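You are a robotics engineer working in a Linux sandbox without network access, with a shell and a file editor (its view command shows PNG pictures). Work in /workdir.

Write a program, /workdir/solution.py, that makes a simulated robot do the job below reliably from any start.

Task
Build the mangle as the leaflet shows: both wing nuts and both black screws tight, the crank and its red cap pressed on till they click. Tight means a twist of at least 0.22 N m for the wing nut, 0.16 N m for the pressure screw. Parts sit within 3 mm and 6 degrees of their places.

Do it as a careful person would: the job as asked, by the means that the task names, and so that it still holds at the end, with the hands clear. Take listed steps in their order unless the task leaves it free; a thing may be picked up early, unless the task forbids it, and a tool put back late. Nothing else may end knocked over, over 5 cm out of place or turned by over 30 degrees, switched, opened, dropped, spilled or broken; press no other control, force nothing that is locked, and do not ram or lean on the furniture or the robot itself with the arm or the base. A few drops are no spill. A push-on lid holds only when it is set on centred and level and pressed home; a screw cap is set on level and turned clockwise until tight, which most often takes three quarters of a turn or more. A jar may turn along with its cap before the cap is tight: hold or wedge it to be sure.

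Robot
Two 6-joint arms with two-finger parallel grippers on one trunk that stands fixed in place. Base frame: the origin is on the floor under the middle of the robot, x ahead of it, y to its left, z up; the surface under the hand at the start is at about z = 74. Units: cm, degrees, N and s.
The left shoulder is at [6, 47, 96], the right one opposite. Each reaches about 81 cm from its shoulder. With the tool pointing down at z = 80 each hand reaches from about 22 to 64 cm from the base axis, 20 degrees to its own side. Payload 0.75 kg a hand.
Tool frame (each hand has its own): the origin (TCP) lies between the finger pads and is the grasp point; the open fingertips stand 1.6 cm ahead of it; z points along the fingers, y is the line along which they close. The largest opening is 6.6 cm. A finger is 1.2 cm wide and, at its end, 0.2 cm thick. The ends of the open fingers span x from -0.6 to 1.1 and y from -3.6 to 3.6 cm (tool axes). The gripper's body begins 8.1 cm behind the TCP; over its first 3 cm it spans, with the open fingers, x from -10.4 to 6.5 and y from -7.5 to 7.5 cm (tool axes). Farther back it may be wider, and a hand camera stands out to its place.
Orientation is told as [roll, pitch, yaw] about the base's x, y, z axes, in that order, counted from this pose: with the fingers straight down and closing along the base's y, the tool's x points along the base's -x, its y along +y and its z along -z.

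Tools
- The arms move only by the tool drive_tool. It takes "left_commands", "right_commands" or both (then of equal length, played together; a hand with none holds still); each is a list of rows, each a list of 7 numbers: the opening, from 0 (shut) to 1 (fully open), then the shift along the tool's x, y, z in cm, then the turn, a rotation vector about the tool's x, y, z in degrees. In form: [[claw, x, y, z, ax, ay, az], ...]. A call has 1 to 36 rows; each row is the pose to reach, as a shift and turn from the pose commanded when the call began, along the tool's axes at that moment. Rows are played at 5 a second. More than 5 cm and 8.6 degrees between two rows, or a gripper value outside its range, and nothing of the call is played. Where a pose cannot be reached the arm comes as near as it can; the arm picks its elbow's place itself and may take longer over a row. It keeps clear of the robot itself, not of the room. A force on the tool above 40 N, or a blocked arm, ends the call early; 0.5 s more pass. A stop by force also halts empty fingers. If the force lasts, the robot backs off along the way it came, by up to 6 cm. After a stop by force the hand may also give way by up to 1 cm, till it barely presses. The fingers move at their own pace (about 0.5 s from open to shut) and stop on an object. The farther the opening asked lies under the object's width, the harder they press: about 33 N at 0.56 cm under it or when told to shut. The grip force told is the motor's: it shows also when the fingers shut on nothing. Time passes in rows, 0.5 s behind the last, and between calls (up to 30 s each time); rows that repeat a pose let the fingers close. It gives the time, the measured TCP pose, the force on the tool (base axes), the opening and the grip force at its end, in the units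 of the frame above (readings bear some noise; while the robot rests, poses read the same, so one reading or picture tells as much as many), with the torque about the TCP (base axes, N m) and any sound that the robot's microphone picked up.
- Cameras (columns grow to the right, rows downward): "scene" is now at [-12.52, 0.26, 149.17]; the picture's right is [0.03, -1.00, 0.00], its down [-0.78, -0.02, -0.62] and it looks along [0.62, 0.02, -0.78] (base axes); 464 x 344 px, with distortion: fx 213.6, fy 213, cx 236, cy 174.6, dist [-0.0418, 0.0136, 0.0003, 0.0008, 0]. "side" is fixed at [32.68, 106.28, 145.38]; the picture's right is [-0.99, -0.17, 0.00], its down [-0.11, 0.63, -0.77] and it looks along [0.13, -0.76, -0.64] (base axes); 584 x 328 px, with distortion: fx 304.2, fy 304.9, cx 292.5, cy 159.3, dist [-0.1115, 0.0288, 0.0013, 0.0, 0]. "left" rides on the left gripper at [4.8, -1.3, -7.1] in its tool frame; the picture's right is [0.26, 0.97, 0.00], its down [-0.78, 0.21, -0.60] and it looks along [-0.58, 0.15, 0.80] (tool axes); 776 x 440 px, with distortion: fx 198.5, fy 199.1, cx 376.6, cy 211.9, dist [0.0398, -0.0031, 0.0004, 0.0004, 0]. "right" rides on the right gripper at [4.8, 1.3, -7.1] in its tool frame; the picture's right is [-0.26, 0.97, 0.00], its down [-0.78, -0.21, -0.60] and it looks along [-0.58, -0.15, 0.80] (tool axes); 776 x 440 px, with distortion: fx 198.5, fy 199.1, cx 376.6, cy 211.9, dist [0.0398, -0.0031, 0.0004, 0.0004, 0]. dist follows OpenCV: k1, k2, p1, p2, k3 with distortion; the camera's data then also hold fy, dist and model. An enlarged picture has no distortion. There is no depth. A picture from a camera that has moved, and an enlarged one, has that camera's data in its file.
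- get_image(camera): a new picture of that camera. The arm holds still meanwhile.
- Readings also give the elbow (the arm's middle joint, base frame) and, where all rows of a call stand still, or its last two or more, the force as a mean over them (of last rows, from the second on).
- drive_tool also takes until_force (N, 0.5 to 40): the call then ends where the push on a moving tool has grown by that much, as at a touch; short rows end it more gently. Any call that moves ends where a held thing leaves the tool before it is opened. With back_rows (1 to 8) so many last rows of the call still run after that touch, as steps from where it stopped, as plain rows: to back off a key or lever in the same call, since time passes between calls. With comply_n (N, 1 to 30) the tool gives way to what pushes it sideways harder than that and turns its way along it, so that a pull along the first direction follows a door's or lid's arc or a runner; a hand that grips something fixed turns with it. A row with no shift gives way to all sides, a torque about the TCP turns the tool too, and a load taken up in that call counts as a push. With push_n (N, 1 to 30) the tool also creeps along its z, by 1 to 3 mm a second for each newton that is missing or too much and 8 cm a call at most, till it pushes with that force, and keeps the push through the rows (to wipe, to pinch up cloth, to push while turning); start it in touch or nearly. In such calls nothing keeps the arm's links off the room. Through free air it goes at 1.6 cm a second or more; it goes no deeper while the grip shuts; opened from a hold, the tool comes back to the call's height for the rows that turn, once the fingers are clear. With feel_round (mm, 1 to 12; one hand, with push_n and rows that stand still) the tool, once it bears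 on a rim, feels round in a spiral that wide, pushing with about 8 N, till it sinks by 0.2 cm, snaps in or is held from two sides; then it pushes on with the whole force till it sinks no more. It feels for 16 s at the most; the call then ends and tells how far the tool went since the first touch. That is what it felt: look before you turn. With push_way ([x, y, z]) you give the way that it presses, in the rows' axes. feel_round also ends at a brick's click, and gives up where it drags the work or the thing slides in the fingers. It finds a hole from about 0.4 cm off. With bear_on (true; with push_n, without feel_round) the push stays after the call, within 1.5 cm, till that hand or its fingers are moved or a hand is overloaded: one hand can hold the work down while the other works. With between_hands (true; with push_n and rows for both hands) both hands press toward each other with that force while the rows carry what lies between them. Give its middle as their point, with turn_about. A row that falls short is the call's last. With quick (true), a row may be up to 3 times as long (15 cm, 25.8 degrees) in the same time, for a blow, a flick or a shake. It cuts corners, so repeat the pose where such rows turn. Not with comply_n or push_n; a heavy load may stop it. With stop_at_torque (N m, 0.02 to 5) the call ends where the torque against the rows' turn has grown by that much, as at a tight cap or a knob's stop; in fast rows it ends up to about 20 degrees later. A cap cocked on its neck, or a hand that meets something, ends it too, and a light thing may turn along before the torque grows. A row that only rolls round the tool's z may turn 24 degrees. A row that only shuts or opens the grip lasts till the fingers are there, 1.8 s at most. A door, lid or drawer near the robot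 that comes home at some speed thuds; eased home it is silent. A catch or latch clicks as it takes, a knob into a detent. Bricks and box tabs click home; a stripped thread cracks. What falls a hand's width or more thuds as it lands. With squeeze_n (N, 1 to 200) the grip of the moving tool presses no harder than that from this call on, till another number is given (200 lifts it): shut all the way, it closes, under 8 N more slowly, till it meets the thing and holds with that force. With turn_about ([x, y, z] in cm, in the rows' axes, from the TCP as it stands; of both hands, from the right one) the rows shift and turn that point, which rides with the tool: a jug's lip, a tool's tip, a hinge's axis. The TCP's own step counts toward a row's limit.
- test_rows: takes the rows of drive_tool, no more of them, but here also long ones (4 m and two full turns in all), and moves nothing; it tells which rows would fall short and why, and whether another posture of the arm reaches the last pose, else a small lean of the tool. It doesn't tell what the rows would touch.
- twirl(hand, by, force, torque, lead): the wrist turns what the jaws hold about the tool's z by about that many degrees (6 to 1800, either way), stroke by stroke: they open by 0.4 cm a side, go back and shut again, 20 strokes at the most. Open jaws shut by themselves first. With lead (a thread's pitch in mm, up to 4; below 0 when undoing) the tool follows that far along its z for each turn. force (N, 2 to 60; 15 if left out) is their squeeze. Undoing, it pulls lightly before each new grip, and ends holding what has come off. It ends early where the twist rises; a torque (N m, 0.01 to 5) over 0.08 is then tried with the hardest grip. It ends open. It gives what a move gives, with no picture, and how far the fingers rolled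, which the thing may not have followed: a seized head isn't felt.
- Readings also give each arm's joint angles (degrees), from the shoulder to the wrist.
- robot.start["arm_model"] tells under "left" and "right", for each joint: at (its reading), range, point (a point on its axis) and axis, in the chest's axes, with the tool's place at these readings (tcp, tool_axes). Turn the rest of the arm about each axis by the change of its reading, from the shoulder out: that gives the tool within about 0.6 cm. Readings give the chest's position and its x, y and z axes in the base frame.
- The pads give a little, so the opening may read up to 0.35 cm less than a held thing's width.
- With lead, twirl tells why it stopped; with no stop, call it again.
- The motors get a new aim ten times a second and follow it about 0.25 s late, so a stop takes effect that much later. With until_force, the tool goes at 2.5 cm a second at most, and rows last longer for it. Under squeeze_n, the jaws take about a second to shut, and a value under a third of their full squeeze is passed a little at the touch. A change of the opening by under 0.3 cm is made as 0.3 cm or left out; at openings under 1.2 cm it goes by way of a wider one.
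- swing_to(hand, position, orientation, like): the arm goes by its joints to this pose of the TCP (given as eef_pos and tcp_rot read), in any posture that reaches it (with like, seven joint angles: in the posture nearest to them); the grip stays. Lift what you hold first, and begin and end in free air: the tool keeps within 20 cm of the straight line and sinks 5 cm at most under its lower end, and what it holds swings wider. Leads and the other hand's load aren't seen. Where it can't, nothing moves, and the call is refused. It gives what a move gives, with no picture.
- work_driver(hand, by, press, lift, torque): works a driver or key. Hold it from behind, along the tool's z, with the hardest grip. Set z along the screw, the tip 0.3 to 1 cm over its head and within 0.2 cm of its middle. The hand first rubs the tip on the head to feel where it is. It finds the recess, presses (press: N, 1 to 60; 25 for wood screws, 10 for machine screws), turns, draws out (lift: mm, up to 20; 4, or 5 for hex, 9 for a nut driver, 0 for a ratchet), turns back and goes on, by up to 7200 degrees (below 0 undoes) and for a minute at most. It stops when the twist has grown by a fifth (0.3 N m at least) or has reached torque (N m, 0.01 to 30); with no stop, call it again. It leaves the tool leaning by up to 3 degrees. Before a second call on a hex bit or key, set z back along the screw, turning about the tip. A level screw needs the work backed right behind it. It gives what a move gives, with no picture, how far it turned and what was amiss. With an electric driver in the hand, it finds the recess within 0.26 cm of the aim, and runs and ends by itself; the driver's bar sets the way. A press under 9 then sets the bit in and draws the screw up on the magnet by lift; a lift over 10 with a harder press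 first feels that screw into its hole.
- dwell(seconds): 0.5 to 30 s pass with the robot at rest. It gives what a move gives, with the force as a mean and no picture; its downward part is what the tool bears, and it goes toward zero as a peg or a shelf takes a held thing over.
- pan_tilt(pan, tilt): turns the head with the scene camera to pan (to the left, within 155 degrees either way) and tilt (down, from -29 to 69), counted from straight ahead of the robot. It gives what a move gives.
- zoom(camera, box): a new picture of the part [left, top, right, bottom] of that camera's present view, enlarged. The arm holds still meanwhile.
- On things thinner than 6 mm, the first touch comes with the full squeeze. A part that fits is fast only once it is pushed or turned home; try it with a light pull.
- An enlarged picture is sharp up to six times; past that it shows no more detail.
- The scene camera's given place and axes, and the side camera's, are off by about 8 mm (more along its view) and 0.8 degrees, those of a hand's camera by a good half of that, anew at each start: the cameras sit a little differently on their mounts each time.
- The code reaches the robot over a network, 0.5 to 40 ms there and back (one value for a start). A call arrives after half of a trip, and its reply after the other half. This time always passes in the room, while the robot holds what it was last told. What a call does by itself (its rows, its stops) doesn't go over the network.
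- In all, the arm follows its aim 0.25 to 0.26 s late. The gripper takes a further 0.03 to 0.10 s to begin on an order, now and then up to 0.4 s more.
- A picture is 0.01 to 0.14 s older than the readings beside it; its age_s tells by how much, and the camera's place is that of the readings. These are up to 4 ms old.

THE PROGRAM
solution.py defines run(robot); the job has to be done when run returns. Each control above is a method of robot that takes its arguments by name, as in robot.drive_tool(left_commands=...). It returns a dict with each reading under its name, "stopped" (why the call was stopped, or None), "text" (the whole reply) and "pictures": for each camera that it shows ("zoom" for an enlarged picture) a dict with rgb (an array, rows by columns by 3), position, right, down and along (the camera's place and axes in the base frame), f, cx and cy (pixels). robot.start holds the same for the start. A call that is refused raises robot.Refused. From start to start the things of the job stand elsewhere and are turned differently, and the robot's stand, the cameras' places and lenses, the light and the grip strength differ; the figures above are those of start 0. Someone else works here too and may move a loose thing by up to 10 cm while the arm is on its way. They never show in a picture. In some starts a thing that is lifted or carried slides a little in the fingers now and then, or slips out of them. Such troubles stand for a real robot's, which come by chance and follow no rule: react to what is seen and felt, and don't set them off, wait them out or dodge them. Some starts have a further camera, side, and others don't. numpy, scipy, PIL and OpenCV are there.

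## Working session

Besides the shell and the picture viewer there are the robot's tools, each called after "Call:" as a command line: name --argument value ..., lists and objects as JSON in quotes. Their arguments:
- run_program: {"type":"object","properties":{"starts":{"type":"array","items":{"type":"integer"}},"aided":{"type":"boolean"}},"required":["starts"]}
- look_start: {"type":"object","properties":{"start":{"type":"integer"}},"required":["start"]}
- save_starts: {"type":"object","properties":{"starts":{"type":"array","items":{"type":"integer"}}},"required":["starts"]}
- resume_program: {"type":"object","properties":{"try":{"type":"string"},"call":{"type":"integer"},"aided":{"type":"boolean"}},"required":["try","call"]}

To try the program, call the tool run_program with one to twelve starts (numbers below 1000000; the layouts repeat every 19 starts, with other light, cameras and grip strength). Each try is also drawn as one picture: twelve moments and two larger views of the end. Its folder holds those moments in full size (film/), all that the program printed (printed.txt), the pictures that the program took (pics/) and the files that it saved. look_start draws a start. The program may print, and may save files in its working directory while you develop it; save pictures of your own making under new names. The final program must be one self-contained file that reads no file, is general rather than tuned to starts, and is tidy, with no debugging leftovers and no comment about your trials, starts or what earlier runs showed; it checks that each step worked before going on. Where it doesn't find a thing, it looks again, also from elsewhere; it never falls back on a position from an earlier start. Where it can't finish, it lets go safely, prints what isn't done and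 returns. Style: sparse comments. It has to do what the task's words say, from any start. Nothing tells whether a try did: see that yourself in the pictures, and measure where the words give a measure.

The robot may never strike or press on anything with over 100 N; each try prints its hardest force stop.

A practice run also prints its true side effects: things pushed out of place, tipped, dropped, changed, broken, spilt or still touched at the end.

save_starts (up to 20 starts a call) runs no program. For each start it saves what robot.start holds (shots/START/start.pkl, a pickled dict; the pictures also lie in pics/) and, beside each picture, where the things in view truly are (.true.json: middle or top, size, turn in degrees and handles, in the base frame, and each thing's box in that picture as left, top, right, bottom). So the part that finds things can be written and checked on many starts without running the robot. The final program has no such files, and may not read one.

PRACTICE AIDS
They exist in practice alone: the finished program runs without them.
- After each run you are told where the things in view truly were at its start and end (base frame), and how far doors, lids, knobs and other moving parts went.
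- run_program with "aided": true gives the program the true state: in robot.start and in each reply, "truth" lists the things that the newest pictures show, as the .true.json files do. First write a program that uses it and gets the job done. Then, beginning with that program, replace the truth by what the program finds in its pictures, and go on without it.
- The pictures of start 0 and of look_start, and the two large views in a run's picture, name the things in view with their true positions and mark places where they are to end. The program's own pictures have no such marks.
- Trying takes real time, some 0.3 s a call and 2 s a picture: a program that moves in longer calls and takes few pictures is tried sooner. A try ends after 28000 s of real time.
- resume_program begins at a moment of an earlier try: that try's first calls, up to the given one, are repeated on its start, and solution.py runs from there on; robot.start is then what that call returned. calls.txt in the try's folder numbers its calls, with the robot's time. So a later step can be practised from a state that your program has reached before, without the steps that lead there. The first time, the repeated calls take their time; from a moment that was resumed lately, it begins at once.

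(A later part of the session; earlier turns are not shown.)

```bash
cd /workdir/dev; cat arm.py
```

```text
from world import *

# ---------------------------------------------------------------- an arm

OPEN = 6.6
STIFFNESS = np.array([1.3, 8.0, 3.3, 1.1, 1.15, 0.3])  # N m for each degree


def upright(x, y, z, yaw=0.0, lean=0.0):
    """A tool pose with the fingers down, leaning back over the camera's side."""
    return pose((x, y, z), rot((0, 0, yaw)) @ rot((0, -lean, 0)) @ DOWN)


def raised(T, height, up=EZ):
    return pose(height * up) @ T


class Arm:
    """Moves one arm to true poses: it allows for the errors of its joints and for their sag and friction."""
    sigmas = np.array([0.4, 0.4, 0.5, 1.5, 2.0, 1.7, 0.8, 0.8, 0.8, 0.3, 0.3, 0.3])

    def __init__(self, robot, side, world):
        self.robot, self.side, self.world = robot, side, world
        self.chain = Chain(robot.start, side)
        self.errors, self.doubt = np.zeros(12), np.diag(self.sigmas ** 2)
        self.fix = np.eye(4)
        self.bias, self.drift, self.stiction = np.zeros(6), np.zeros(6), np.ones(6)
        self.clicks, self.burden = 0, 0.0
        self.read(robot.start)
        self.command, self.adrift = self.chain.forward(self.q), True
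        self.claw, self.trail = 1.0, self.command
        self.lens = View(robot.start['pictures'][side])
        self.told_mount = inv(read_pose(robot.start, side)) @ self.lens.told
        self.mount, self.tint = self.told_mount, None

    def read(self, reply):
        self.reply = reply
        self.q = np.array(reply[self.side + '_joint angles'])[[0, 1, 3, 4, 5, 6]]
        exact = self.chain.inverse(read_pose(reply, self.side), self.q)
        if exact is not None and np.abs(exact - self.q).max() < 8:
            self.q = exact
        self.opening = reply[self.side + '_opening']
        self.clicks += any(word in str(reply.get('heard')) for word in ('snap', 'click'))
        self.force = np.array(reply[self.side + '_ft_force'])
        self.moment = np.array(reply[self.side + '_moment'])
        return reply

    # kinematics

    def footing(self):
        return pose(self.chain.base) @ twist(self.errors[6:]) @ pose(-self.chain.base)

    def forward(self, q):
        return self.footing() @ self.chain.forward(q + self.errors[:6])

    def rates(self, q):
        q = q + self.errors[:6]
        T = self.chain.forward(q)
        return np.c_[carry(pose(R=T[:3, :3].T)) @ self.chain.jacobian(q), carry(inv(T) @ pose(self.chain.base))]

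    @property
    def T(self):
        return self.fix @ self.forward(self.q)

    def solve(self, T, near=None, slack=0.6, fixed=False):
        T = inv(self.fix @ self.footing() if fixed else self.footing()) @ T
        q = self.chain.inverse(T, None if near is None else near + self.errors[:6], slack)
        return None if q is None else q - self.errors[:6]

    def reaches(self, T):
        return self.solve(T, self.q, 0.3, True) is not None

    def spare(self, T):
        """How much farther the wrist could reach."""
        return self.chain.upper + self.chain.fore - np.linalg.norm(apply(T, (0, 0, -self.chain.hand)) - self.chain.base)

    # clearance

    def load(self):
        return [(t.kind, inv(self.T) @ t.T) for t in self.world.things if t.carried_by(self)]

    def room(self, T, cloud, opening, load=()):
        """The clearance of the gripper's body, of the fingers and of the load at a tool pose."""
        near = cloud[((cloud - apply(T, (0, 0, -4))) ** 2).sum(1) < 24 ** 2]
        local = apply(inv(T), np.vstack([near, T[:3, 3] + 40]))
        corners = apply(T, np.vstack([BODY.vertices, (0, 0, TIP)]))
        body = min(BODY.distance(local).min(), corners[:-1, 2].min() - TABLE, (corners - DECK[2])[:, ::2].max(1).min())
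        beside = np.c_[local[:, 0], np.abs(local[:, 1]) - opening / 2, local[:, 2]]
        beside = beside[(np.abs(beside - (0, 1, -3.5)) < (7, 6, 9.5)).all(1)]
        tips = FINGERS[0].distance(beside).min() if len(beside) else 4.0
        ends = np.vstack([FINGERS[0].solids[0] + (0, opening / 2, 0), FINGERS[1].solids[0] - (0, opening / 2, 0)])
        tips = min(tips, apply(T, ends)[:, 2].min() - TABLE + 0.4)
        held = 9.0
        for kind, seat in load:
            p = apply(inv(seat), local)
            held = min(held, apply(T @ seat, kind.cloud)[:, 2].min() - TABLE,
                       *(np.maximum(low - p, p - high).max(1).min() for low, high in kind.boxes))
        return np.array([body, tips, held])

    def between(self, a, b, step=4.0, swing=7.0):
        n = max(1, math.ceil(np.abs(b - a).max() / swing))
        while True:
            qs = [a + (b - a) * i / n for i in range(n + 1)]
            poses = [self.chain.forward(q) for q in qs]
            worst = max(max(d / step, w / swing) for d, w in map(gap, poses, poses[1:]))
            if worst <= 1:
                return qs[1:]
            n = math.ceil(n * worst)

    def hoisted(self, q, height, draw=0.0):
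        """Joint angles with the wrist raised to a height and drawn in as far as that needs."""
        T = self.chain.forward(q)
        w = apply(T, (0, 0, -self.chain.hand)) - self.chain.base
        z = max(w[2], height - self.chain.base[2])
        r = math.hypot(*w[:2])
        scale = max(min(r - draw, math.sqrt(max(59.5 ** 2 - z * z, 400))), min(r, 20)) / r
        return self.chain.inverse(pose(w * (scale, scale, 0) + (0, 0, z) - w) @ T, q)

    def reared(self, q, height):
        """Joint angles with the tool straight above where it was, and leaning toward the shoulder as far as that needs."""
        T = self.chain.forward(q)
        T = raised(T, max(height - apply(T, (0, 0, -self.chain.hand))[2], 0))
        axis = unit(np.cross(T[:3, 3] - self.chain.base, EZ))
        poses = (pose(T[:3, 3], rot(lean * axis) @ T[:3, :3]) for lean in range(0, 40, 3))
        return next((self.chain.inverse(P, q) for P in poses if self.spare(P) > 1.0), None)

    def route(self, goal, opening):
        cloud, load = self.world.cloud(arm=self), self.load()

        def room(q):
            return self.room(self.forward(q), cloud, opening, load)

        ends = [(self.forward(q)[:3, 3], room(q)) for q in (self.q, goal)]

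        def free(q, growth):
            p = self.forward(q)[:3, 3]
            need = np.min([np.minimum(r - 0.2 + growth * np.linalg.norm(p - at), 0.8 + 8 * growth) for at, r in ends], axis=0)
            return (room(q) >= need).all()

        tries = [[]] + [[lift(self.q, z), lift(goal, z)] for lift in (self.hoisted, self.reared, lambda q, z: self.hoisted(q, z, 6))
                        for z in range(102, 140, 4)]
        rng = np.random.default_rng(0)
        for _ in range(60):
            tries.append([self.hoisted(q + rng.normal(0, [6, 0, 0, 0, 8, 10]), rng.uniform(104, 135), rng.uniform(0, 18))
                          for q in (self.q, goal)])
        tries = [stops for stops in tries if all(q is not None for q in stops)]
        for growth, count in ((0.15, 31), (0.06, 31), (0.1, None), (0.02, None)):
            for stops in tries[:count]:
                path = [q for a, b in zip([self.q] + stops, stops + [goal]) if np.abs(a - b).max() > 0.05
                        for q in self.between(a, b)] or [goal]
                halves = [(a + b) / 2 for a, b in zip([self.q] + path, path)]
                if all(free(q, growth) for q in path[:-1] + halves):
                    return path
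        raise Barred(f'no free way for the {self.side} arm')

    # motion

    def band(self, q):
        """The middle and the half width of the range in which a joint may rest off its command."""
        points, axes, T = self.chain.frames(q)
        weight = 2.5 * (points[2] - points[1]) + 1.5 * (points[3] - points[2]) + 10 * T[:3, 2]
        g = np.cross(weight, -EZ) @ axes[1] / 30
        hand = np.cross(T[:3, 2], -EZ) @ axes.T
        middle = np.array([0, 0.08 + 0.3 * g, 0.7, 0.4 * hand[3], 0.4 * hand[4], -0.05])
        half = np.array([0.22, 0.33 + 0.125 * abs(g), 0.63, 0.2, 0.25, 0.42])
        sag = np.degrees(self.burden * np.cross(axes, T[:3, 3] - points)[:, 2]) / 100 / STIFFNESS
        return middle + self.bias + self.drift - sag, half * self.stiction

    def send(self, poses, claws=None, **options):
        """Plays commanded poses; after a stop, the command is taken to be where the arm has got to."""
        claws = [self.claw] * len(poses) if claws is None else claws
        rows, last = [], self.command
        for T, claw in zip(poses, claws):
            d, w = gap(last, T)
            rolls = d < 1e-3 and angle(last[:3, 2], T[:3, 2]) < 0.01
            n = max(1, math.ceil(max(d / 4.9, w / (23.5 if rolls else 8.5))))
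            rows += [(claw, blend(last, T, (i + 1) / n)) for i in range(n)]
            last = T
        for i in range(0, len(rows), 36):
            part, back = rows[i:i + 36], inv(self.command)
            steps = [[float(v) for v in (claw, *untwist(back @ T))] for claw, T in part]
            reply = self.read(self.robot.drive_tool(**{self.side + '_commands': steps}, **options))
            self.claw, self.trail = part[-1][0], self.T
            if reply['stopped']:
                line = [blend(a, b, s) for a, b in zip([self.command] + [T for _, T in part], [T for _, T in part])
                        for s in np.linspace(0, 1, 9)]
                here = self.chain.forward(self.q - self.band(self.q)[0])
                self.command, self.adrift = min(line, key=lambda T: np.dot(gap(T, here), (1, 0.1))), True
                if 'now the measured one' in reply['stopped']:
                    self.command = read_pose(reply, self.side)
                if 'left the tool' in reply['stopped']:
                    self.trail = part[max(np.argmin([gap(T, here)[0] for _, T in part]) - 3, 0)][1]
                    raise Lost
                if 'passed its limit' in reply['stopped'] or 'blocked' in reply['stopped']:
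                    raise Bump
                return reply
            self.command = part[-1][1]
            if 'out of reach' in reply['text']:
                self.command, self.adrift = self.chain.forward(self.q - self.band(self.q)[0]), True
                self.resync()
                raise Bump
        return reply

    def follow(self, path, learn=True, **options):
        """Takes the joints along a path, each led by as much as it lags."""
        aim = self.chain.inverse(self.command, self.q)
        lag = self.q - aim if aim is not None else self.band(self.q)[0]
        length = gap(self.chain.forward(self.q), self.chain.forward(path[-1]))[0] + 0.1 * np.abs(path[-1] - self.q).max()
        self.drift *= math.exp(-length / 4)
        poses, way, last = [], np.zeros(6), self.q
        for q in path:
            middle, half = self.band(q)
            moves = np.abs(q - last) > 0.04
            way = np.where(moves, np.sign(q - last), way)
            lag = np.where(way != 0, middle - way * half, np.clip(lag, middle - 1.3 * half, middle + 1.3 * half))
            last = np.where(moves, q, last)
            poses.append(self.chain.forward(q - lag))
        reply = self.send(poses, **options)
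        if learn and not reply['stopped']:
            miss = np.clip(np.where(way != 0, self.q - path[-1], 0), -0.8, 0.8)
            self.drift += 0.8 * miss
            if length > 3:
                self.bias += 0.1 * miss
                self.stiction = np.clip(self.stiction - 0.06 * way * miss / half * self.stiction, 0.4, 2.0)
        return reply

    def resync(self):
        """Tells the robot the command afresh."""
        q = self.chain.inverse(self.command, self.q)
        if q is not None:
            self.swing(q)

    def swing(self, q):
        T = self.chain.forward(q)
        angles = Rotation.from_matrix(T[:3, :3] @ DOWN).as_euler('xyz', degrees=True)
        try:
            self.read(self.robot.swing_to(hand=self.side, position=T[:3, 3].tolist(), orientation=angles.tolist(),
                                          like=np.insert(q, 2, 0).tolist()))
            self.command, self.adrift = T, False
        except self.robot.Refused:
            pass

    def travel(self, T, opening=None, slack=0.6):
        """Goes to a pose by a free way."""
        goal = self.solve(T, slack=slack)
        if goal is None:
            raise Barred(f'out of the {self.side} arm\'s reach')
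        path = self.route(goal, max(self.opening, opening or 0))
        self.fix = np.eye(4)
        if opening is not None:
            self.claw = opening / OPEN
        before = path[-2] if len(path) > 1 else self.q
        if self.follow(path[:-1] + [0.3 * before + 0.7 * goal, goal])['stopped']:
            raise Bump
        if self.adrift:
            self.resync()

    def line(self, T, step=2.0, learn=True, **options):
        """Goes straight to a pose."""
        start = self.T
        d, w = gap(start, T)
        n = max(1, math.ceil(max(d / step, w / 6)))
        return self.trace([blend(start, T, (i + 1) / n) for i in range(n)], learn, **options)

    def trace(self, poses, learn=True, **options):
        path = [self.q]
        for T in poses:
            path.append(self.solve(T, path[-1], 0.15, True))
            if path[-1] is None:
                raise Barred(f'out of the {self.side} arm\'s reach')
        return self.follow(path[1:], learn, **options)

    def relax(self, share=1.0, **options):
        """Brings the command toward where the arm is, so that it neither presses nor creeps on."""
        self.send([blend(self.command, self.chain.forward(self.q - self.band(self.q)[0]), share)], **options)

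    def push(self, T, way, force):
        """Leads the joints past a pose, at which the tool is held up, by as much as gives a force."""
        q = self.solve(T, self.q, 0.0, True)
        if q is None:
            raise Barred(f'out of the {self.side} arm\'s reach')
        J, (middle, half) = self.chain.jacobian(q), self.band(q)
        lead = np.degrees(force * way @ J[:3]) / 100 / STIFFNESS
        lead += half * np.tanh(2 * np.linalg.solve(J, np.r_[way, 0, 0, 0])) * min(force / 4, 1)
        most = 6.8 / np.linalg.norm(J[:3, 0])
        lead[0] = np.clip(lead[0], -most, most)
        goal = self.chain.forward(q - middle + lead)
        return self.send([blend(self.command, goal, s) for s in (0.35, 0.7, 1, 1, 1)])

    def miss(self, T, points, up=EZ):
        """How far points of the tool are off a pose; the way along which it is to go counts less."""
        off = apply(T, points) - apply(self.T, points)
        return np.linalg.norm(off - 0.55 * np.outer(off @ up, up), axis=-1).max()

    def settle(self, T, tolerance=0.07, points=((0, 0, TIP),), tries=5, up=EZ):
        """Creeps to a pose until the given points of the tool are within a tolerance."""
        self.misses = []  #DBG
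        for n in range(tries):
            self.misses.append(round(float(self.miss(T, points, up)), 2))  #DBG
            if self.miss(T, points, up) < tolerance * (1 + 0.25 * n) and gap(self.T, T)[1] < 1.0:
                return
            self.line(T)
        self.misses.append(round(float(self.miss(T, points, up)), 2))  #DBG

    def rub(self, T, a, b, turns=3):
        """Rubs round a pose in a widening spiral with the half axes a and b."""
        s = np.arange(1, 8 * turns + 1) / 8
        steps = (0.25 + 0.75 * s / turns)[:, None] * (np.outer(np.cos(2 * np.pi * s), a) + np.outer(np.sin(2 * np.pi * s), b))
        return self.trace([P for P in (pose(step) @ T for step in (*steps, -0.3 * a, 0 * a)) if self.reaches(P)], False)

    def roll(self, degrees, **options):
        """Turns the last joint alone, clockwise as seen from behind the hand."""
        return self.send([self.command @ turn(0, 0, degrees * s) for s in (0.5, 1)], **options)

    def grip(self, opening, squeeze=None):
        self.claw = min(opening / OPEN, 1.0)
        return self.send([self.command], **({} if squeeze is None else {'squeeze_n': squeeze}))

    # the hand's camera

    def look(self, point=None, half=0.0):
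        """A picture from the hand, enlarged round a point if that gains anything."""
        window = None
        if point is not None:
            p = apply(inv(self.T @ self.mount), point)
            ball = p + half * np.array([unit(np.cross(p, (math.cos(a), math.sin(a), 0))) for a in np.arange(8) * np.pi / 4])
            uv, size = self.lens.project(ball), np.array([self.lens.w, self.lens.h])
            zoom = min(5.0, *size / np.ptp(uv, axis=0))
            if zoom > 1.3 and p[2] > 1:
                low = np.clip((uv.min(0) + uv.max(0) - size / zoom) / 2, 0, size - size / zoom)
                window = [int(v) for v in (*low, *(low + size / zoom))]
        if window is None:
            picture = self.robot.get_image(camera=self.side)['pictures'][self.side]
        else:
            picture = self.robot.zoom(camera=self.side, box=window)['pictures']['zoom']
        view = View(picture, self.tint)
        q = self.chain.inverse(view.told @ inv(self.told_mount), self.q)
        self.creep = None if q is None else q - self.q  #DBG
        if q is not None and 0.03 < np.abs(q - self.q).max() < 3:
            self.q = q
        return Sight(view, self, self.q, self.mount, fingers(inv(self.mount), self.opening))
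```

```bash
cd /workdir/dev; cat job.py
```

```text
from walk import *

# ---------------------------------------------------------------- putting a thing in

SIDES = (-1, 1)
PRESS_Z, RED_Z, SPRING_Z, BUTTON_Z, BAR_TOP, COLLAR_X = 10.4, 10.04, 12.24, 14.38, POST_TOP + BAR, 12.23
SCREW_LOOSE, SCREW_TIGHT, PITCH = 16.5, 16.0, 0.125

# stroke, opening between strokes, the twist that is tight, the turns till then, height of the fingertips
WINDINGS = {'wing nut': (180, 4.2, 0.22, 6.1, 0.5), 'screw': (240, 4.4, 0.16, 4.0, KNOB_Z + 0.1)}


@dataclass
class Seat:
    """Where a thing goes in the frame. Along the way out: where it can first catch, where it is clear of all, and
    how far it may fall. Across that way: the play to search in, and the points of the thing that have to be true.
    Where the thing would hide its seat, that is looked at from aside (toward the camera, back, up, and rolled)."""
    T: np.ndarray
    entry: float
    hover: float
    drop: float = 0.0
    play: tuple = (0.65, 0.65)
    points: tuple = ((0, 0, 0),)
    level: bool = False
    aside: tuple = None
    bite: float = 0.9


PAN_SEAT = Seat(shift(0, 0, FLOOR), 0.6, 3.0)


class Fitter(Walker):
    def loose(self, name):
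        """The nearest thing of a kind that is not yet built in."""
        things = [t for t in self.world.all(name) if not t.within(self.world.frame)]
        if not things:
            raise Trouble(f'no {name} to be found')
        return min(things, key=lambda t: np.linalg.norm(t.T[:3, 3] - self.left.chain.base))

    def axes(self, seat):
        """The two directions across a seat's way out, and that way itself, in the base frame."""
        return self.world.frame.T[:3, [1, 2, 0] if seat.level else [0, 1, 2]].T

    def hovering(self, goal, seat):
        (ahead, y, z, roll), R = seat.aside or (0, 0, 0, 0), self.world.frame.T[:3, :3]
        place = goal[:3, 3] + seat.hover * self.axes(seat)[2] + R @ (0, y, z)
        return pose(place, rot(roll * R[:, 0]) @ goal[:3, :3]) @ shift(ahead, 0, 0)

    def seatings(self, thing, seat):
        """The grasps with which a thing can be put in: value, grasp, the thing's turn on its seat, the height to let go at."""
        arm, frame, out = self.fitter(thing), self.world.frame, self.axes(seat)[2]
        cloud = self.world.cloud([thing])
        found, known = [], {}
        for G in grasps(thing.name):
            period, opening = thing.kind.period, min(span(thing.name, G) + 0.6, OPEN)
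            spins = np.arange(0, 360, period) if period else np.array([0, 180]) - yaw_of(G[:, 1:])
            for spin in spins:
                goal = frame.T @ seat.T @ turn(0, 0, spin) @ G
                key = (np.round(goal, 2) + 0.0).tobytes()
                if key not in known:
                    known[key] = None
                    qs = [arm.solve(T, slack=0.5) for T in (goal, self.hovering(goal, seat))]
                    if all(q is not None and abs(q[4]) > 12 for q in qs):
                        rooms = ((h, arm.room(raised(goal, h, out), cloud, opening)) for h in np.arange(0, seat.drop + 0.01, 0.2))
                        known[key] = next(((-0.6 * h + 0.3 * min(r[0], 1.5) - (qs[0][5] / 140) ** 2, h) for h, r in rooms
                                           if r[0] > 0.4 and r[1] > 0.08), None)
                if known[key]:
                    found.append((known[key][0], G, spin, known[key][1]))
        return found

    def fetch(self, thing, seat, rehearse=False):
        """Takes a thing in a way that suits its seat; gives the seat for this grasp, or None if the grasp failed."""
        arm, seatings = self.fitter(thing), self.seatings(thing, seat)
        if not seatings:
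            raise Trouble(f'no way to put in the {thing.name}')
        best = max(s[0] for s in seatings)
        seatings = [s for s in seatings if s[0] > best - 2.0]
        takes = self.bring(thing, list({id(s[1]): s[1] for s in seatings}.values()))
        _, G, opening, spin, height = max(((value + s[0], G, opening, *s[2:]) for value, G, opening in takes
                                           for s in seatings if s[1] is G), key=lambda option: option[0])
        seat = replace(seat, T=seat.T @ turn(0, 0, spin), drop=height)
        self.log(f'fetch {thing.name} lean {angle(G[:3, 2], -EZ):.0f} height {height:.1f}')  #DBG
        if rehearse:
            self.use(arm)
            arm.travel(self.hovering(self.world.frame.T @ seat.T @ G, seat), 4.0)
            self.locate(arm)
        return seat if self.take(arm, thing, G, opening) else None

    def aim(self, thing, T):
        """The tool's pose that has a held thing at a place in the frame."""
        return self.world.frame.T @ T @ inv(thing.seat)

    def sight_in(self, arm, thing):
        """Finds the frame and the held thing in the hand's pictures."""
        sight = self.recall(arm) if thing.name == 'pan' else self.locate(arm)
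        self.holds(arm, thing, sight if thing.kind.size > 5 else None)

    def height(self, arm, goal, out=EZ):
        return (arm.T - goal)[:3, 3] @ out

    def work_in(self, arm, goal, seat):
        """Feeds a thing in by short steps, and rubs it round wherever it is held up. True once it is past its entry."""
        a, b, out = self.axes(seat)
        sizes, aim = [1.0, 1.3], seat.entry - 0.3
        for _ in range(12):
            arm.line(raised(goal, aim, out), 0.25, False)
            height = self.height(arm, goal, out)
            self.log(f'  feed {aim - seat.entry:.2f} {self.axes(seat) @ (arm.T - raised(goal, seat.entry, out))[:3, 3]} {gap(arm.T, goal)[1]:.1f} f {self.axes(seat) @ arm.force}')  #DBG
            if height >= seat.entry - seat.bite and height > aim + (0.17 if arm.force @ out > 4 else 0.33):
                if not sizes:
                    return False
                size = sizes.pop(0)
                arm.rub(raised(goal, aim, out), size * seat.play[0] * a, size * seat.play[1] * b)
                height = self.height(arm, goal, out)
                self.log(f'  rubbed {self.axes(seat) @ (arm.T - raised(goal, seat.entry, out))[:3, 3]} {gap(arm.T, goal)[1]:.1f} f {self.axes(seat) @ arm.force}')  #DBG
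            if height < seat.entry - seat.bite:
                return True
            aim = min(height, seat.entry + 0.1) - 0.4
        return False

    def find_shaft(self, arm):
        """Where the end of the drive roller's shaft is across the frame."""
        frame, roller, end = self.world.frame, self.world.all('drive roller')[0], (15.0, 0, 0)
        sight = arm.look(apply(roller.T, end), 2.0)
        fit = self.world.track(sight, roller, spread(0.1, 0.15, 0.15, 0.02, 0.02, 0.02), 0.25)
        found = apply(inv(frame.T) @ sight.camera @ fit.T, end)
        self.log(f'shaft {fit.score:.2f} n {fit.count} {found}', sight, [roller], fit)  #DBG
        return found[1:] if fit.score > 0.3 else (0, DRIVE_Z)

    def suits(self, arm, thing, seat):
        """Whether a thing can be put in as it now sits in the hand."""
        if (gap(inv(thing.seat), thing.grasp) < np.array([0.5, 7])).all():
            return True
        goal, out = self.aim(thing, seat.T), self.axes(seat)[2]
        room = arm.room(raised(goal, seat.drop, out), self.world.cloud([thing]), min(arm.opening + 0.6, OPEN))
        return room[0] > 0.3 and room[1] > 0.03 and all(arm.solve(raised(goal, h, out), slack=0.4) is not None for h in (0, seat.hover))

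    def thread(self, arm, thing, seat):
        """Brings a held thing to its seat, lines it up and works it in past its entry; gives the tool's goal or None."""
        out = self.axes(seat)[2]
        arm.travel(self.hovering(self.aim(thing, seat.T), seat))
        self.sight_in(arm, thing)
        if seat.level:
            seat.T[1:3, 3] = self.find_shaft(arm)
        for attempt in range(4):
            if not self.suits(arm, thing, seat):
                return None
            if seat.aside and not attempt:
                arm.line(raised(self.aim(thing, seat.T), seat.entry + 2.2, out))
            arm.line(raised(self.aim(thing, seat.T), seat.entry + 0.7, out), 1.0)
            (self.holds if seat.aside else self.sight_in)(arm, thing)
            goal = self.aim(thing, seat.T)
            arm.settle(raised(goal, seat.entry + 0.3, out), 0.07, apply(thing.seat, seat.points), 4, out)
            self.log(f'  settle {arm.misses}')  #DBG
            self.truth(arm, thing)  #DBG
            if self.work_in(arm, goal, seat):
                self.truth(arm, thing)  #DBG
                return goal
        arm.line(raised(goal, seat.entry + 1.5, out))
        return None

    def lower(self, arm, goal, end, out=EZ):
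        """Moves the tool in to a distance from a goal, in stages, as long as nothing holds it up."""
        start = self.height(arm, goal, out)
        for height in np.linspace(start, end, math.ceil(max(start - end, 0) / 1.5) + 1)[1:]:
            arm.line(raised(goal, height, out), 0.4, False)
            self.log(f'  lower {height:.2f} {self.world.frame.T[:3, :3].T @ (arm.T - raised(goal, height, out))[:3, 3]} f {arm.force}')  #DBG
            if self.height(arm, goal, out) > height + 0.6:
                break

    def release(self, arm, thing, T, lift=None):
        """Lets go of a thing that belongs at T in the frame, and draws the hand up or back."""
        arm.relax()
        arm.grip(min(span(thing.name, inv(thing.seat)) + 0.7, OPEN))
        thing.attach(self.world.frame, T)
        arm.line(backed(arm.T, 4) if lift is None else self.above(arm, arm.T, lift))

    def seated(self, arm, thing, seat, turns=(0,), within=0.65):
        """Checks in pictures that a thing sits at its seat; where it does not, finds how it lies."""
        T, out = thing.seat, EX if seat.level else EZ
        period = thing.kind.period if len(turns) > 1 else 0
        perches = [pose(h * out) @ T for h in np.linspace(0, seat.entry, 2 + int(seat.entry / 1.5))]
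        for guesses in ([T @ turn(0, 0, a) for a in turns[1:]], [P @ turn(0, 0, a) for P in perches for a in turns]):
            score = self.inspect(arm, thing, guesses)
            found = thing.seat @ turn(0, 0, yaw_of(inv(thing.seat) @ T) if period or not thing.kind.period else 0)
            off = np.abs(apply(found, thing.shape.vertices) - apply(T, thing.shape.vertices)).max()
            self.truth(arm, thing)  #DBG
            self.stack(arm)  #DBG
            self.log(f'seated {thing.name} {score:.2f} off {off:.2f}')  #DBG
            if score > (0.3 if len(guesses) >= len(turns) else 0.38) and off < within:
                thing.seat = pose(T[:3, 3], thing.seat[:3, :3]) if period else T
                return True
            if len(guesses) < len(turns):
                thing.seat = T
        if score > 0.3 or self.recover(thing):
            return False
        print(f'The {thing.name} is hard to see at its seat, and lies nowhere else.')
        thing.attach(self.world.frame, T)
        return True

    def fit(self, name, seat, finish, adjust=None):
        """Takes a thing of a kind, works it into its seat and finishes there; begins anew where a step fails."""
        thing, plan = self.loose(name), None
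        arm = self.fitter(thing)

        def action():
            nonlocal plan
            if plan is None or not thing.carried_by(arm):
                plan = self.fetch(thing, seat, seat.aside and name != 'cap')
                if plan is None:
                    return False
                plan = adjust(thing, plan) if adjust else plan
            goal = None
            with suppress(Barred):
                goal = self.thread(arm, thing, plan)
            if goal is None:
                self.put_back(arm, thing)
                return False
            return finish(arm, thing, plan, goal)
        self.persist(thing, action, 'put in')

    def let_down(self, arm, thing, seat, goal):
        self.lower(arm, goal, seat.drop or -0.1)
        if self.height(arm, goal) > seat.drop + 0.8:
            arm.line(raised(goal, seat.hover))
            return False
        self.release(arm, thing, seat.T, max(seat.hover - seat.drop - 2, 3))
        if seat.aside:
            arm.line(self.hovering(goal, replace(seat, hover=seat.hover + 2)))
        return self.seated(arm, thing, seat)

    def press(self, arm, goal, out, most):
        """Pushes toward a goal, harder and harder, till it clicks."""
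        with suppress(Bump):
            for force in range(6, most + 1, 3):
                if arm.clicks or self.height(arm, goal, out) < -0.7:
                    break
                arm.push(raised(goal, self.height(arm, goal, out) - 0.1, out), -out, force)
                self.log(f'  push {force} {self.world.frame.T[:3, :3].T @ (arm.T - goal)[:3, 3]} {gap(arm.T, goal)[1]:.1f} f {self.world.frame.T[:3, :3].T @ arm.force}')  #DBG
        arm.push(arm.T, -out, 0)

    def press_home(self, arm, thing, seat, goal):
        """Presses a thing on the shaft; where the pads would slip first, the fingertips press on its face."""
        out, arm.clicks = self.axes(seat)[2], 0
        face, narrow = (HUB, 1.7) if thing.name == 'crank' else (thing.kind.high[2], 0.0)
        tips = raised(goal, face - apply(inv(thing.seat), FINGERS[0].vertices)[:, 2].min(), out)
        self.lower(arm, goal, 0.3, out)
        self.press(arm, goal, out, 18)
        self.release(arm, thing, seat.T)
        for _ in range(4):
            if not arm.clicks:
                arm.grip(narrow)
                arm.line(raised(tips, 1.2, out))
                arm.settle(raised(tips, 0.8, out), 0.1, tries=3, up=out)
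                self.lower(arm, tips, 0.1, out)
                self.press(arm, tips, out, 39)
                arm.line(backed(arm.T, 3))
            if arm.clicks:
                return True
            if not self.seated(arm, thing, seat) and not thing.within(self.world.frame):
                return False
        raise Trouble(f'the {thing.name} does not click')

    def wind(self, thing, pads):
        """Turns a held nut or screw stroke by stroke; gives the turns made, and whether it has come tight."""
        arm, (stroke, wide, tight, expected, _), idle, turned = self.left, WINDINGS[thing.name], [], 0.0
        start = arm.chain.sign * arm.q[5]

        def done():
            return arm.chain.sign * arm.q[5] - start

        while turned < 360 * (expected + 2):
            if arm.roll(stroke - done(), stop_at_torque=0.45 * tight)['stopped']:
                arm.grip(0, 40)
                for _ in range(12):
                    arm.send([arm.command @ turn(0, 0, 2.5)] * 2)
                    self.log(f'  step {done():.1f} {arm.moment[2] - np.median(idle or [0.08]):.2f} f {arm.force} o {arm.opening}')  #DBG
                    if arm.moment[2] - np.median(idle or [0.08]) > 1.4 * tight:
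                        return (turned + done()) / 360, True
                if done() < stroke - 20:
                    continue
            else:
                idle = (idle + [arm.moment[2]])[:5]
            self.log(f'  stroke {turned + done():.0f} m {arm.moment[2]} f {arm.force} o {arm.opening} {arm.T[:3, 3] - pads(turned / 360)}')  #DBG
            back = stroke * round(done() / stroke)
            turned, start = turned + done(), start + done() - back
            if abs(arm.force[2]) > 4:
                arm.relax()
            arm.grip(wide)
            arm.roll(-back)
            goal = pose(pads(turned / 360), arm.T[:3, :3])
            if arm.miss(goal, [(0, 0, 0)]) > 0.2:
                arm.settle(goal, 0.15, tries=2)
            arm.grip(0, 15)
        return turned / 360, False

    def tighten(self, thing, foot):
        """Winds a nut or a screw down to a place. Unless it comes tight after the due turns, a picture has to show it there."""
        arm, frame, total = self.left, self.world.frame, 0.0
        stroke, wide, _, expected, tip = WINDINGS[thing.name]

        def pads(turns):
            return apply(frame.T, foot + (0, 0, tip + TIP + PITCH * max(expected - total - turns, 0) * (thing.name == 'screw')))

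        def action():
            nonlocal total
            if not thing.within(frame) and not thing.carried_by(arm):
                raise Trouble(f'the {thing.name} has come off')
            if not thing.carried_by(arm):
                self.use(arm)
                T = self.rolled(pose(pads(0), DOWN), -stroke / 2)
                T = turn(0, 0, -wrap(yaw_of(T[:, 1:]) - yaw_of(thing.T[:, 1:]), thing.kind.period) * (thing.name != 'screw')) @ T
                arm.travel(backed(pose(pads(0), T[:3, :3]), 5), wide + 0.2)
                self.locate(arm)
                T = pose(pads(0), T[:3, :3])
                arm.line(backed(T, 1.5))
                arm.settle(T, 0.1, tries=3)
                arm.grip(0, 15)
                arm.line(raised(arm.T, -0.2))
            thing.attach(frame, flat(*foot, yaw_of(inv(frame.T) @ thing.T)))
            before = yaw_of(inv(thing.T) @ arm.T)
            turns, tight = self.wind(thing, pads)
            total += turns
            self.log(f'turns {turns:.2f} {tight}')  #DBG
            arm.relax()
            arm.grip(wide)
            thing.seat = flat(*foot, yaw_of(inv(frame.T) @ arm.T) - before + 30 * (thing.name != 'screw'))
            arm.line(self.above(arm, arm.T, 4.0))
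            self.stack(arm)  #DBG
            return tight and (abs(total - expected) < 1 or self.seated(arm, thing, Seat(thing.seat, 0.7, 4.0), (0, -20, 20), 0.4))
        self.persist(thing, action, 'tighten')

    def rolled(self, T, angle):
        """A pose turned about the tool's axis so that the left arm's last joint is at an angle."""
        arm = self.left
        P = next(P for P in (T, T @ turn(0, 0, 90)) if arm.solve(P) is not None)
        return P @ turn(0, 0, angle - arm.chain.sign * arm.solve(P)[5])

    def stack(self, arm):  #DBG
        if 'truth' in arm.reply:  #DBG
            import harness  #DBG
            self.log('stack ' + harness.report(arm.reply['truth']))  #DBG

    def truth(self, arm, thing):  #DBG
        items = arm.reply.get('truth', [])  #DBG
        if items:  #DBG
            mid = apply(thing.T, (thing.kind.low + thing.kind.high) / 2) + (self.world.frame.T[:3, 3] * (-1, -1, 0))  #DBG
            frame = [x['centre'] for x in items if 'frame' in x['name']]  #DBG
            for x in items:  #DBG
                off = np.array(x['centre']) - np.array(frame[0]) * (1, 1, 0) - mid if frame else np.ones(3) * 9  #DBG
                if np.linalg.norm(off) < 1.5 and abs(max(x['size']) - max(thing.kind.high - thing.kind.low)) < 0.4:  #DBG
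                    self.log(f'     truth {x["name"]} off {self.world.frame.T[:3, :3].T @ off} yaw {x["yaw"]} tilt {x["tilt"]}')  #DBG


# ---------------------------------------------------------------- the leaflet's steps

class Job(Fitter):
    def prepare(self):
        frame, bar, pan = self.world.frame, self.loose('top bar'), self.loose('pan')
        ahead = state_of(frame.T) - (max(frame.T[0, 3] - 35, 0), 0, 0)
        self.park(bar, ahead)
        if not self.seatings(pan, PAN_SEAT):
            self.bring(pan, grasps('pan'))
            self.park(pan, ahead)
            self.walk_frame()

    def put_pan(self):
        """The pan goes in by one corner first, which finds the corner of the rim."""
        arm, frame, pan, plan = self.left, self.world.frame, self.loose('pan'), None

        def action():
            nonlocal plan
            if plan is None or not pan.carried_by(arm):
                plan = self.fetch(pan, PAN_SEAT, rehearse=True)
                if plan is None:
                    return False
            arm.travel(self.aim(pan, shift(0, -14, 3) @ plan.T))
            self.sight_in(arm, pan)
            k = np.sign((plan.T @ inv(pan.seat))[0, 2])
            corner = shift(k * 8.5, -5, FLOOR)

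            def at(inward, height, tilt):
                lean = corner @ turn(4.5 * tilt, 3.2 * k * tilt, 0) @ inv(corner)
                return self.aim(pan, shift(-k * inward, inward, height) @ lean @ plan.T)
            arm.trace([shift(*-y * frame.T[:3, 1]) @ at(0.45, 1.8, 1) for y in np.linspace(13, 0, 7)])
            self.sight_in(arm, pan)
            arm.settle(at(0.45, 0.9, 1), 0.15, tries=2)
            for step in ((0.45, 0.0, 1), (-0.5, 0.0, 1), (-0.5, -0.1, 0)):
                arm.trace([blend(arm.T, at(*step), s) for s in (0.25, 0.5, 0.75, 1)], False)
                self.log(f'  pan {step} {frame.T[:3, :3].T @ (arm.T - at(0, 0, step[2]))[:3, 3]} f {arm.force}')  #DBG
            self.release(arm, pan, plan.T, 4.0)
            done = self.seated(arm, pan, plan)
            arm.line(shift(*-12 * frame.T[:3, 1]) @ arm.T)
            return done
        self.persist(pan, action, 'put in')

    def put_pair(self, name, z, *args, **options):
        for k in SIDES:
            self.fit(name, Seat(shift(k * WALL_X, 0, z), *args, **options), self.let_down)

    def put_brass(self):
        self.put_pair('brass bearing', SLOT_FOOT, POST_TOP - SLOT_FOOT, 16.0, 6.0, (0.65, 0.2))

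    def put_rollers(self):
        def finish(arm, roller, seat, goal):
            """The drive roller is left at the stop against which the crank will press it."""
            self.lower(arm, goal, 0.1)
            goal = pose(-0.3 * self.axes(seat)[0]) @ goal
            arm.line(raised(goal, 0.1), 0.15, False)
            return self.let_down(arm, roller, replace(seat, T=shift(-0.3, 0, 0) @ seat.T), goal)
        self.fit('drive roller', Seat(shift(0.07, 0, DRIVE_Z), 1.3, 15.5, play=(0.65, 0.1)), finish)
        self.fit('blue roller', Seat(shift(0, 0, PRESS_Z), 2.5, 11.5, play=(0.3, 0.5)), self.let_down)

    def put_red(self):
        self.put_pair('red bearing', RED_Z, POST_TOP - RED_Z, 10.6, 2.4, (0.65, 0.2))

    def put_springs(self):
        self.put_pair('spring', SPRING_Z, 1.2, 8.4, 0.6, (0.45, 0.45), bite=0.55)

    def put_buttons(self):
        self.put_pair('button', BUTTON_Z, 0.72, 6.3, 0.4, (0.45, 0.45), bite=0.4)

    def put_bar(self):
        frame, studs = self.world.frame, [(k * WALL_X, k * STUD_Y, 0) for k in SIDES]
        self.fit('top bar', Seat(shift(0, 0, POST_TOP), STUD_TOP - POST_TOP, 6.0, points=studs, aside=(7, -6.5, 0, 0)), self.let_down)
        frame.shape, frame.merged = TOPPED_FRAME, self.world.all('top bar')

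    def put_nuts(self):
        frame = self.world.frame

        def adjust(nut, seat):
            yaw = yaw_of(inv(frame.T) @ self.rolled(self.aim(nut, seat.T), -90) @ nut.seat)
            return replace(seat, T=flat(*seat.T[:3, 3], yaw))

        def finish(arm, nut, seat, goal):
            arm.line(raised(goal, 0.45), 0.25, False)
            self.tighten(nut, seat.T[:3, 3])
            return True
        for k in SIDES:
            self.fit('wing nut', Seat(shift(k * WALL_X, k * STUD_Y, BAR_TOP), STUD_TOP - BAR_TOP, 5.0, play=(0.45, 0.45), bite=0.7), finish, adjust)

    def plan_carry(self, screw, holes):
        """The arm, the grasp and the seat for standing a screw in the first of some holes that can be reached."""
        frame, cloud = self.world.frame, self.world.cloud([screw])
        every = [(value, arm, G, opening) for arm in (self.left, self.right) for lean in LEANS + (54, 62)
                 for value, G, opening in self.options(arm, screw, shifting_grasps('screw', screw.T, lean))
                 if arm.solve(raised(screw.T @ G, 4), slack=0.8) is not None]
        for hole in holes:
            found = []
            for value, arm, G, opening in every:
                for spin in range(0, 360, 20):
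                    T = hole @ turn(0, 0, spin)
                    there = self.rate(arm, frame.T @ T @ G, cloud, opening, hover=4.0)
                    if there is not None and arm.solve(raised(frame.T @ T @ G, 4.5), slack=1) is not None:
                        found.append((value + there + (arm is self.left), arm, G, opening, T))
            if found:
                return max(found, key=lambda f: f[0])[1:]
        raise Trouble('no way to bring the screw to the bar')

    def stand_screw(self, screw, holes):
        """Leaves a screw standing in the first of some holes; it goes by way of another if no arm reaches that far."""
        arm, T = None, None

        def action():
            nonlocal arm, T
            if arm is None or not screw.carried_by(arm):
                arm, G, opening, T = self.plan_carry(screw, holes)
                self.log(f'carry by {arm.side} lean {angle(G[:3, 2], -EZ):.0f} to {T[:3, 3]}')  #DBG
                if not self.take(arm, screw, G, opening):
                    return False
            seat = Seat(T, BAR_TOP - SCREW_LOOSE, 4.2, play=(0.45, 0.45), bite=0.7)
            goal = self.thread(arm, screw, seat)
            if goal is None:
                if not self.suits(arm, screw, seat):
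                    self.put_back(arm, screw)
                return False
            self.lower(arm, goal, -0.1)
            self.release(arm, screw, T, 3.0)
            return self.seated(arm, screw, seat, (0, -20, 20)) and gap(T, holes[0])[0] < 1
        self.persist(screw, action, 'put in')

    def put_screws(self):
        holes = [shift(k * WALL_X, 0, SCREW_LOOSE) for k in SIDES]
        for n in range(2):
            screw = self.loose('screw')
            self.stand_screw(screw, holes[n:])
            self.tighten(screw, np.r_[screw.seat[:2, 3], SCREW_TIGHT])

    def put_boards(self):
        """A board is set on its pins with the tongue raised, so that the hand keeps clear of the rollers and the bar."""
        for k in (1, -1):
            T, holes = flat(0, k * BRACKET_PIN_Y, BRACKET_TOP, 90 + 90 * k), [(j * WALL_X, 0, 0) for j in SIDES]

            def finish(arm, board, seat, goal):
                self.holds(arm, board)  #DBG
                self.release(arm, board, T)
                arm.line(self.hovering(goal, replace(seat, hover=7.0)))
                return self.seated(arm, board, seat)
            self.fit('board', Seat(T @ shift(0, 0, 0.7) @ turn(16, 0, 0), 0.85, 4.0, 0.4, (0.9, 0.45), holes, aside=(0, 3.2 * k, 0.5, 14 * (k > 0)), bite=0.55), finish)

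    def put_crank(self):
        self.fit('crank', Seat(shift(COLLAR_X, 0, DRIVE_Z) @ turn(0, 90, 0), 3.1, 6.5, play=(0.5, 0.6), level=True, aside=(0, 2, 1.5, 0)), self.press_home)

    def put_cap(self):
        T = shift(COLLAR_X + HUB, 0, DRIVE_Z) @ turn(0, 90, 0) @ turn(0, 0, 90)
        self.fit('cap', Seat(T, 1.45, 5.0, play=(0.5, 0.6), level=True, aside=(0, 0, 2.5, 0), bite=0.7), self.press_home)

    def withdraw(self):
        """Sets down what a hand still holds, and takes the hands out of the way."""
        for arm in sorted((self.left, self.right), key=lambda a: a is not self.busy):
            with suppress(Exception):
                for thing in [t for t in self.world.things if t.host is arm]:
                    self.put_back(arm, thing)
            with suppress(Exception):
                if arm.reply[arm.side + '_finger_force'] > 3:
                    arm.grip(arm.opening + 1.0)
                    arm.line(backed(arm.T, 3))
            with suppress(Exception):
                self.stand_aside(arm)


STEPS = (('survey', 'finding the parts'), ('prepare', 'making room'), ('put_pan', 'drip pan'),
         ('walk_frame', 'bringing the frame within reach'), ('put_brass', 'brass bearings'), ('put_rollers', 'rollers'),
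         ('put_red', 'red bearings'), ('put_springs', 'springs'), ('put_buttons', 'buttons'), ('put_bar', 'top bar'),
         ('put_nuts', 'wing nuts'), ('put_screws', 'pressure screws'), ('put_boards', 'feed boards'),
         ('put_crank', 'crank'), ('put_cap', 'red cap'))


def run(robot):
    job = Job(robot)
    for n, (step, _) in enumerate(STEPS):
        try:
            getattr(job, step)()
        except Exception as trouble:
            print(f'Stopped ({trouble!r}). Not done: ' + ', '.join(what for _, what in STEPS[n:]) + '.')
            break
    else:
        print('The mangle is built.')
    job.withdraw()
```

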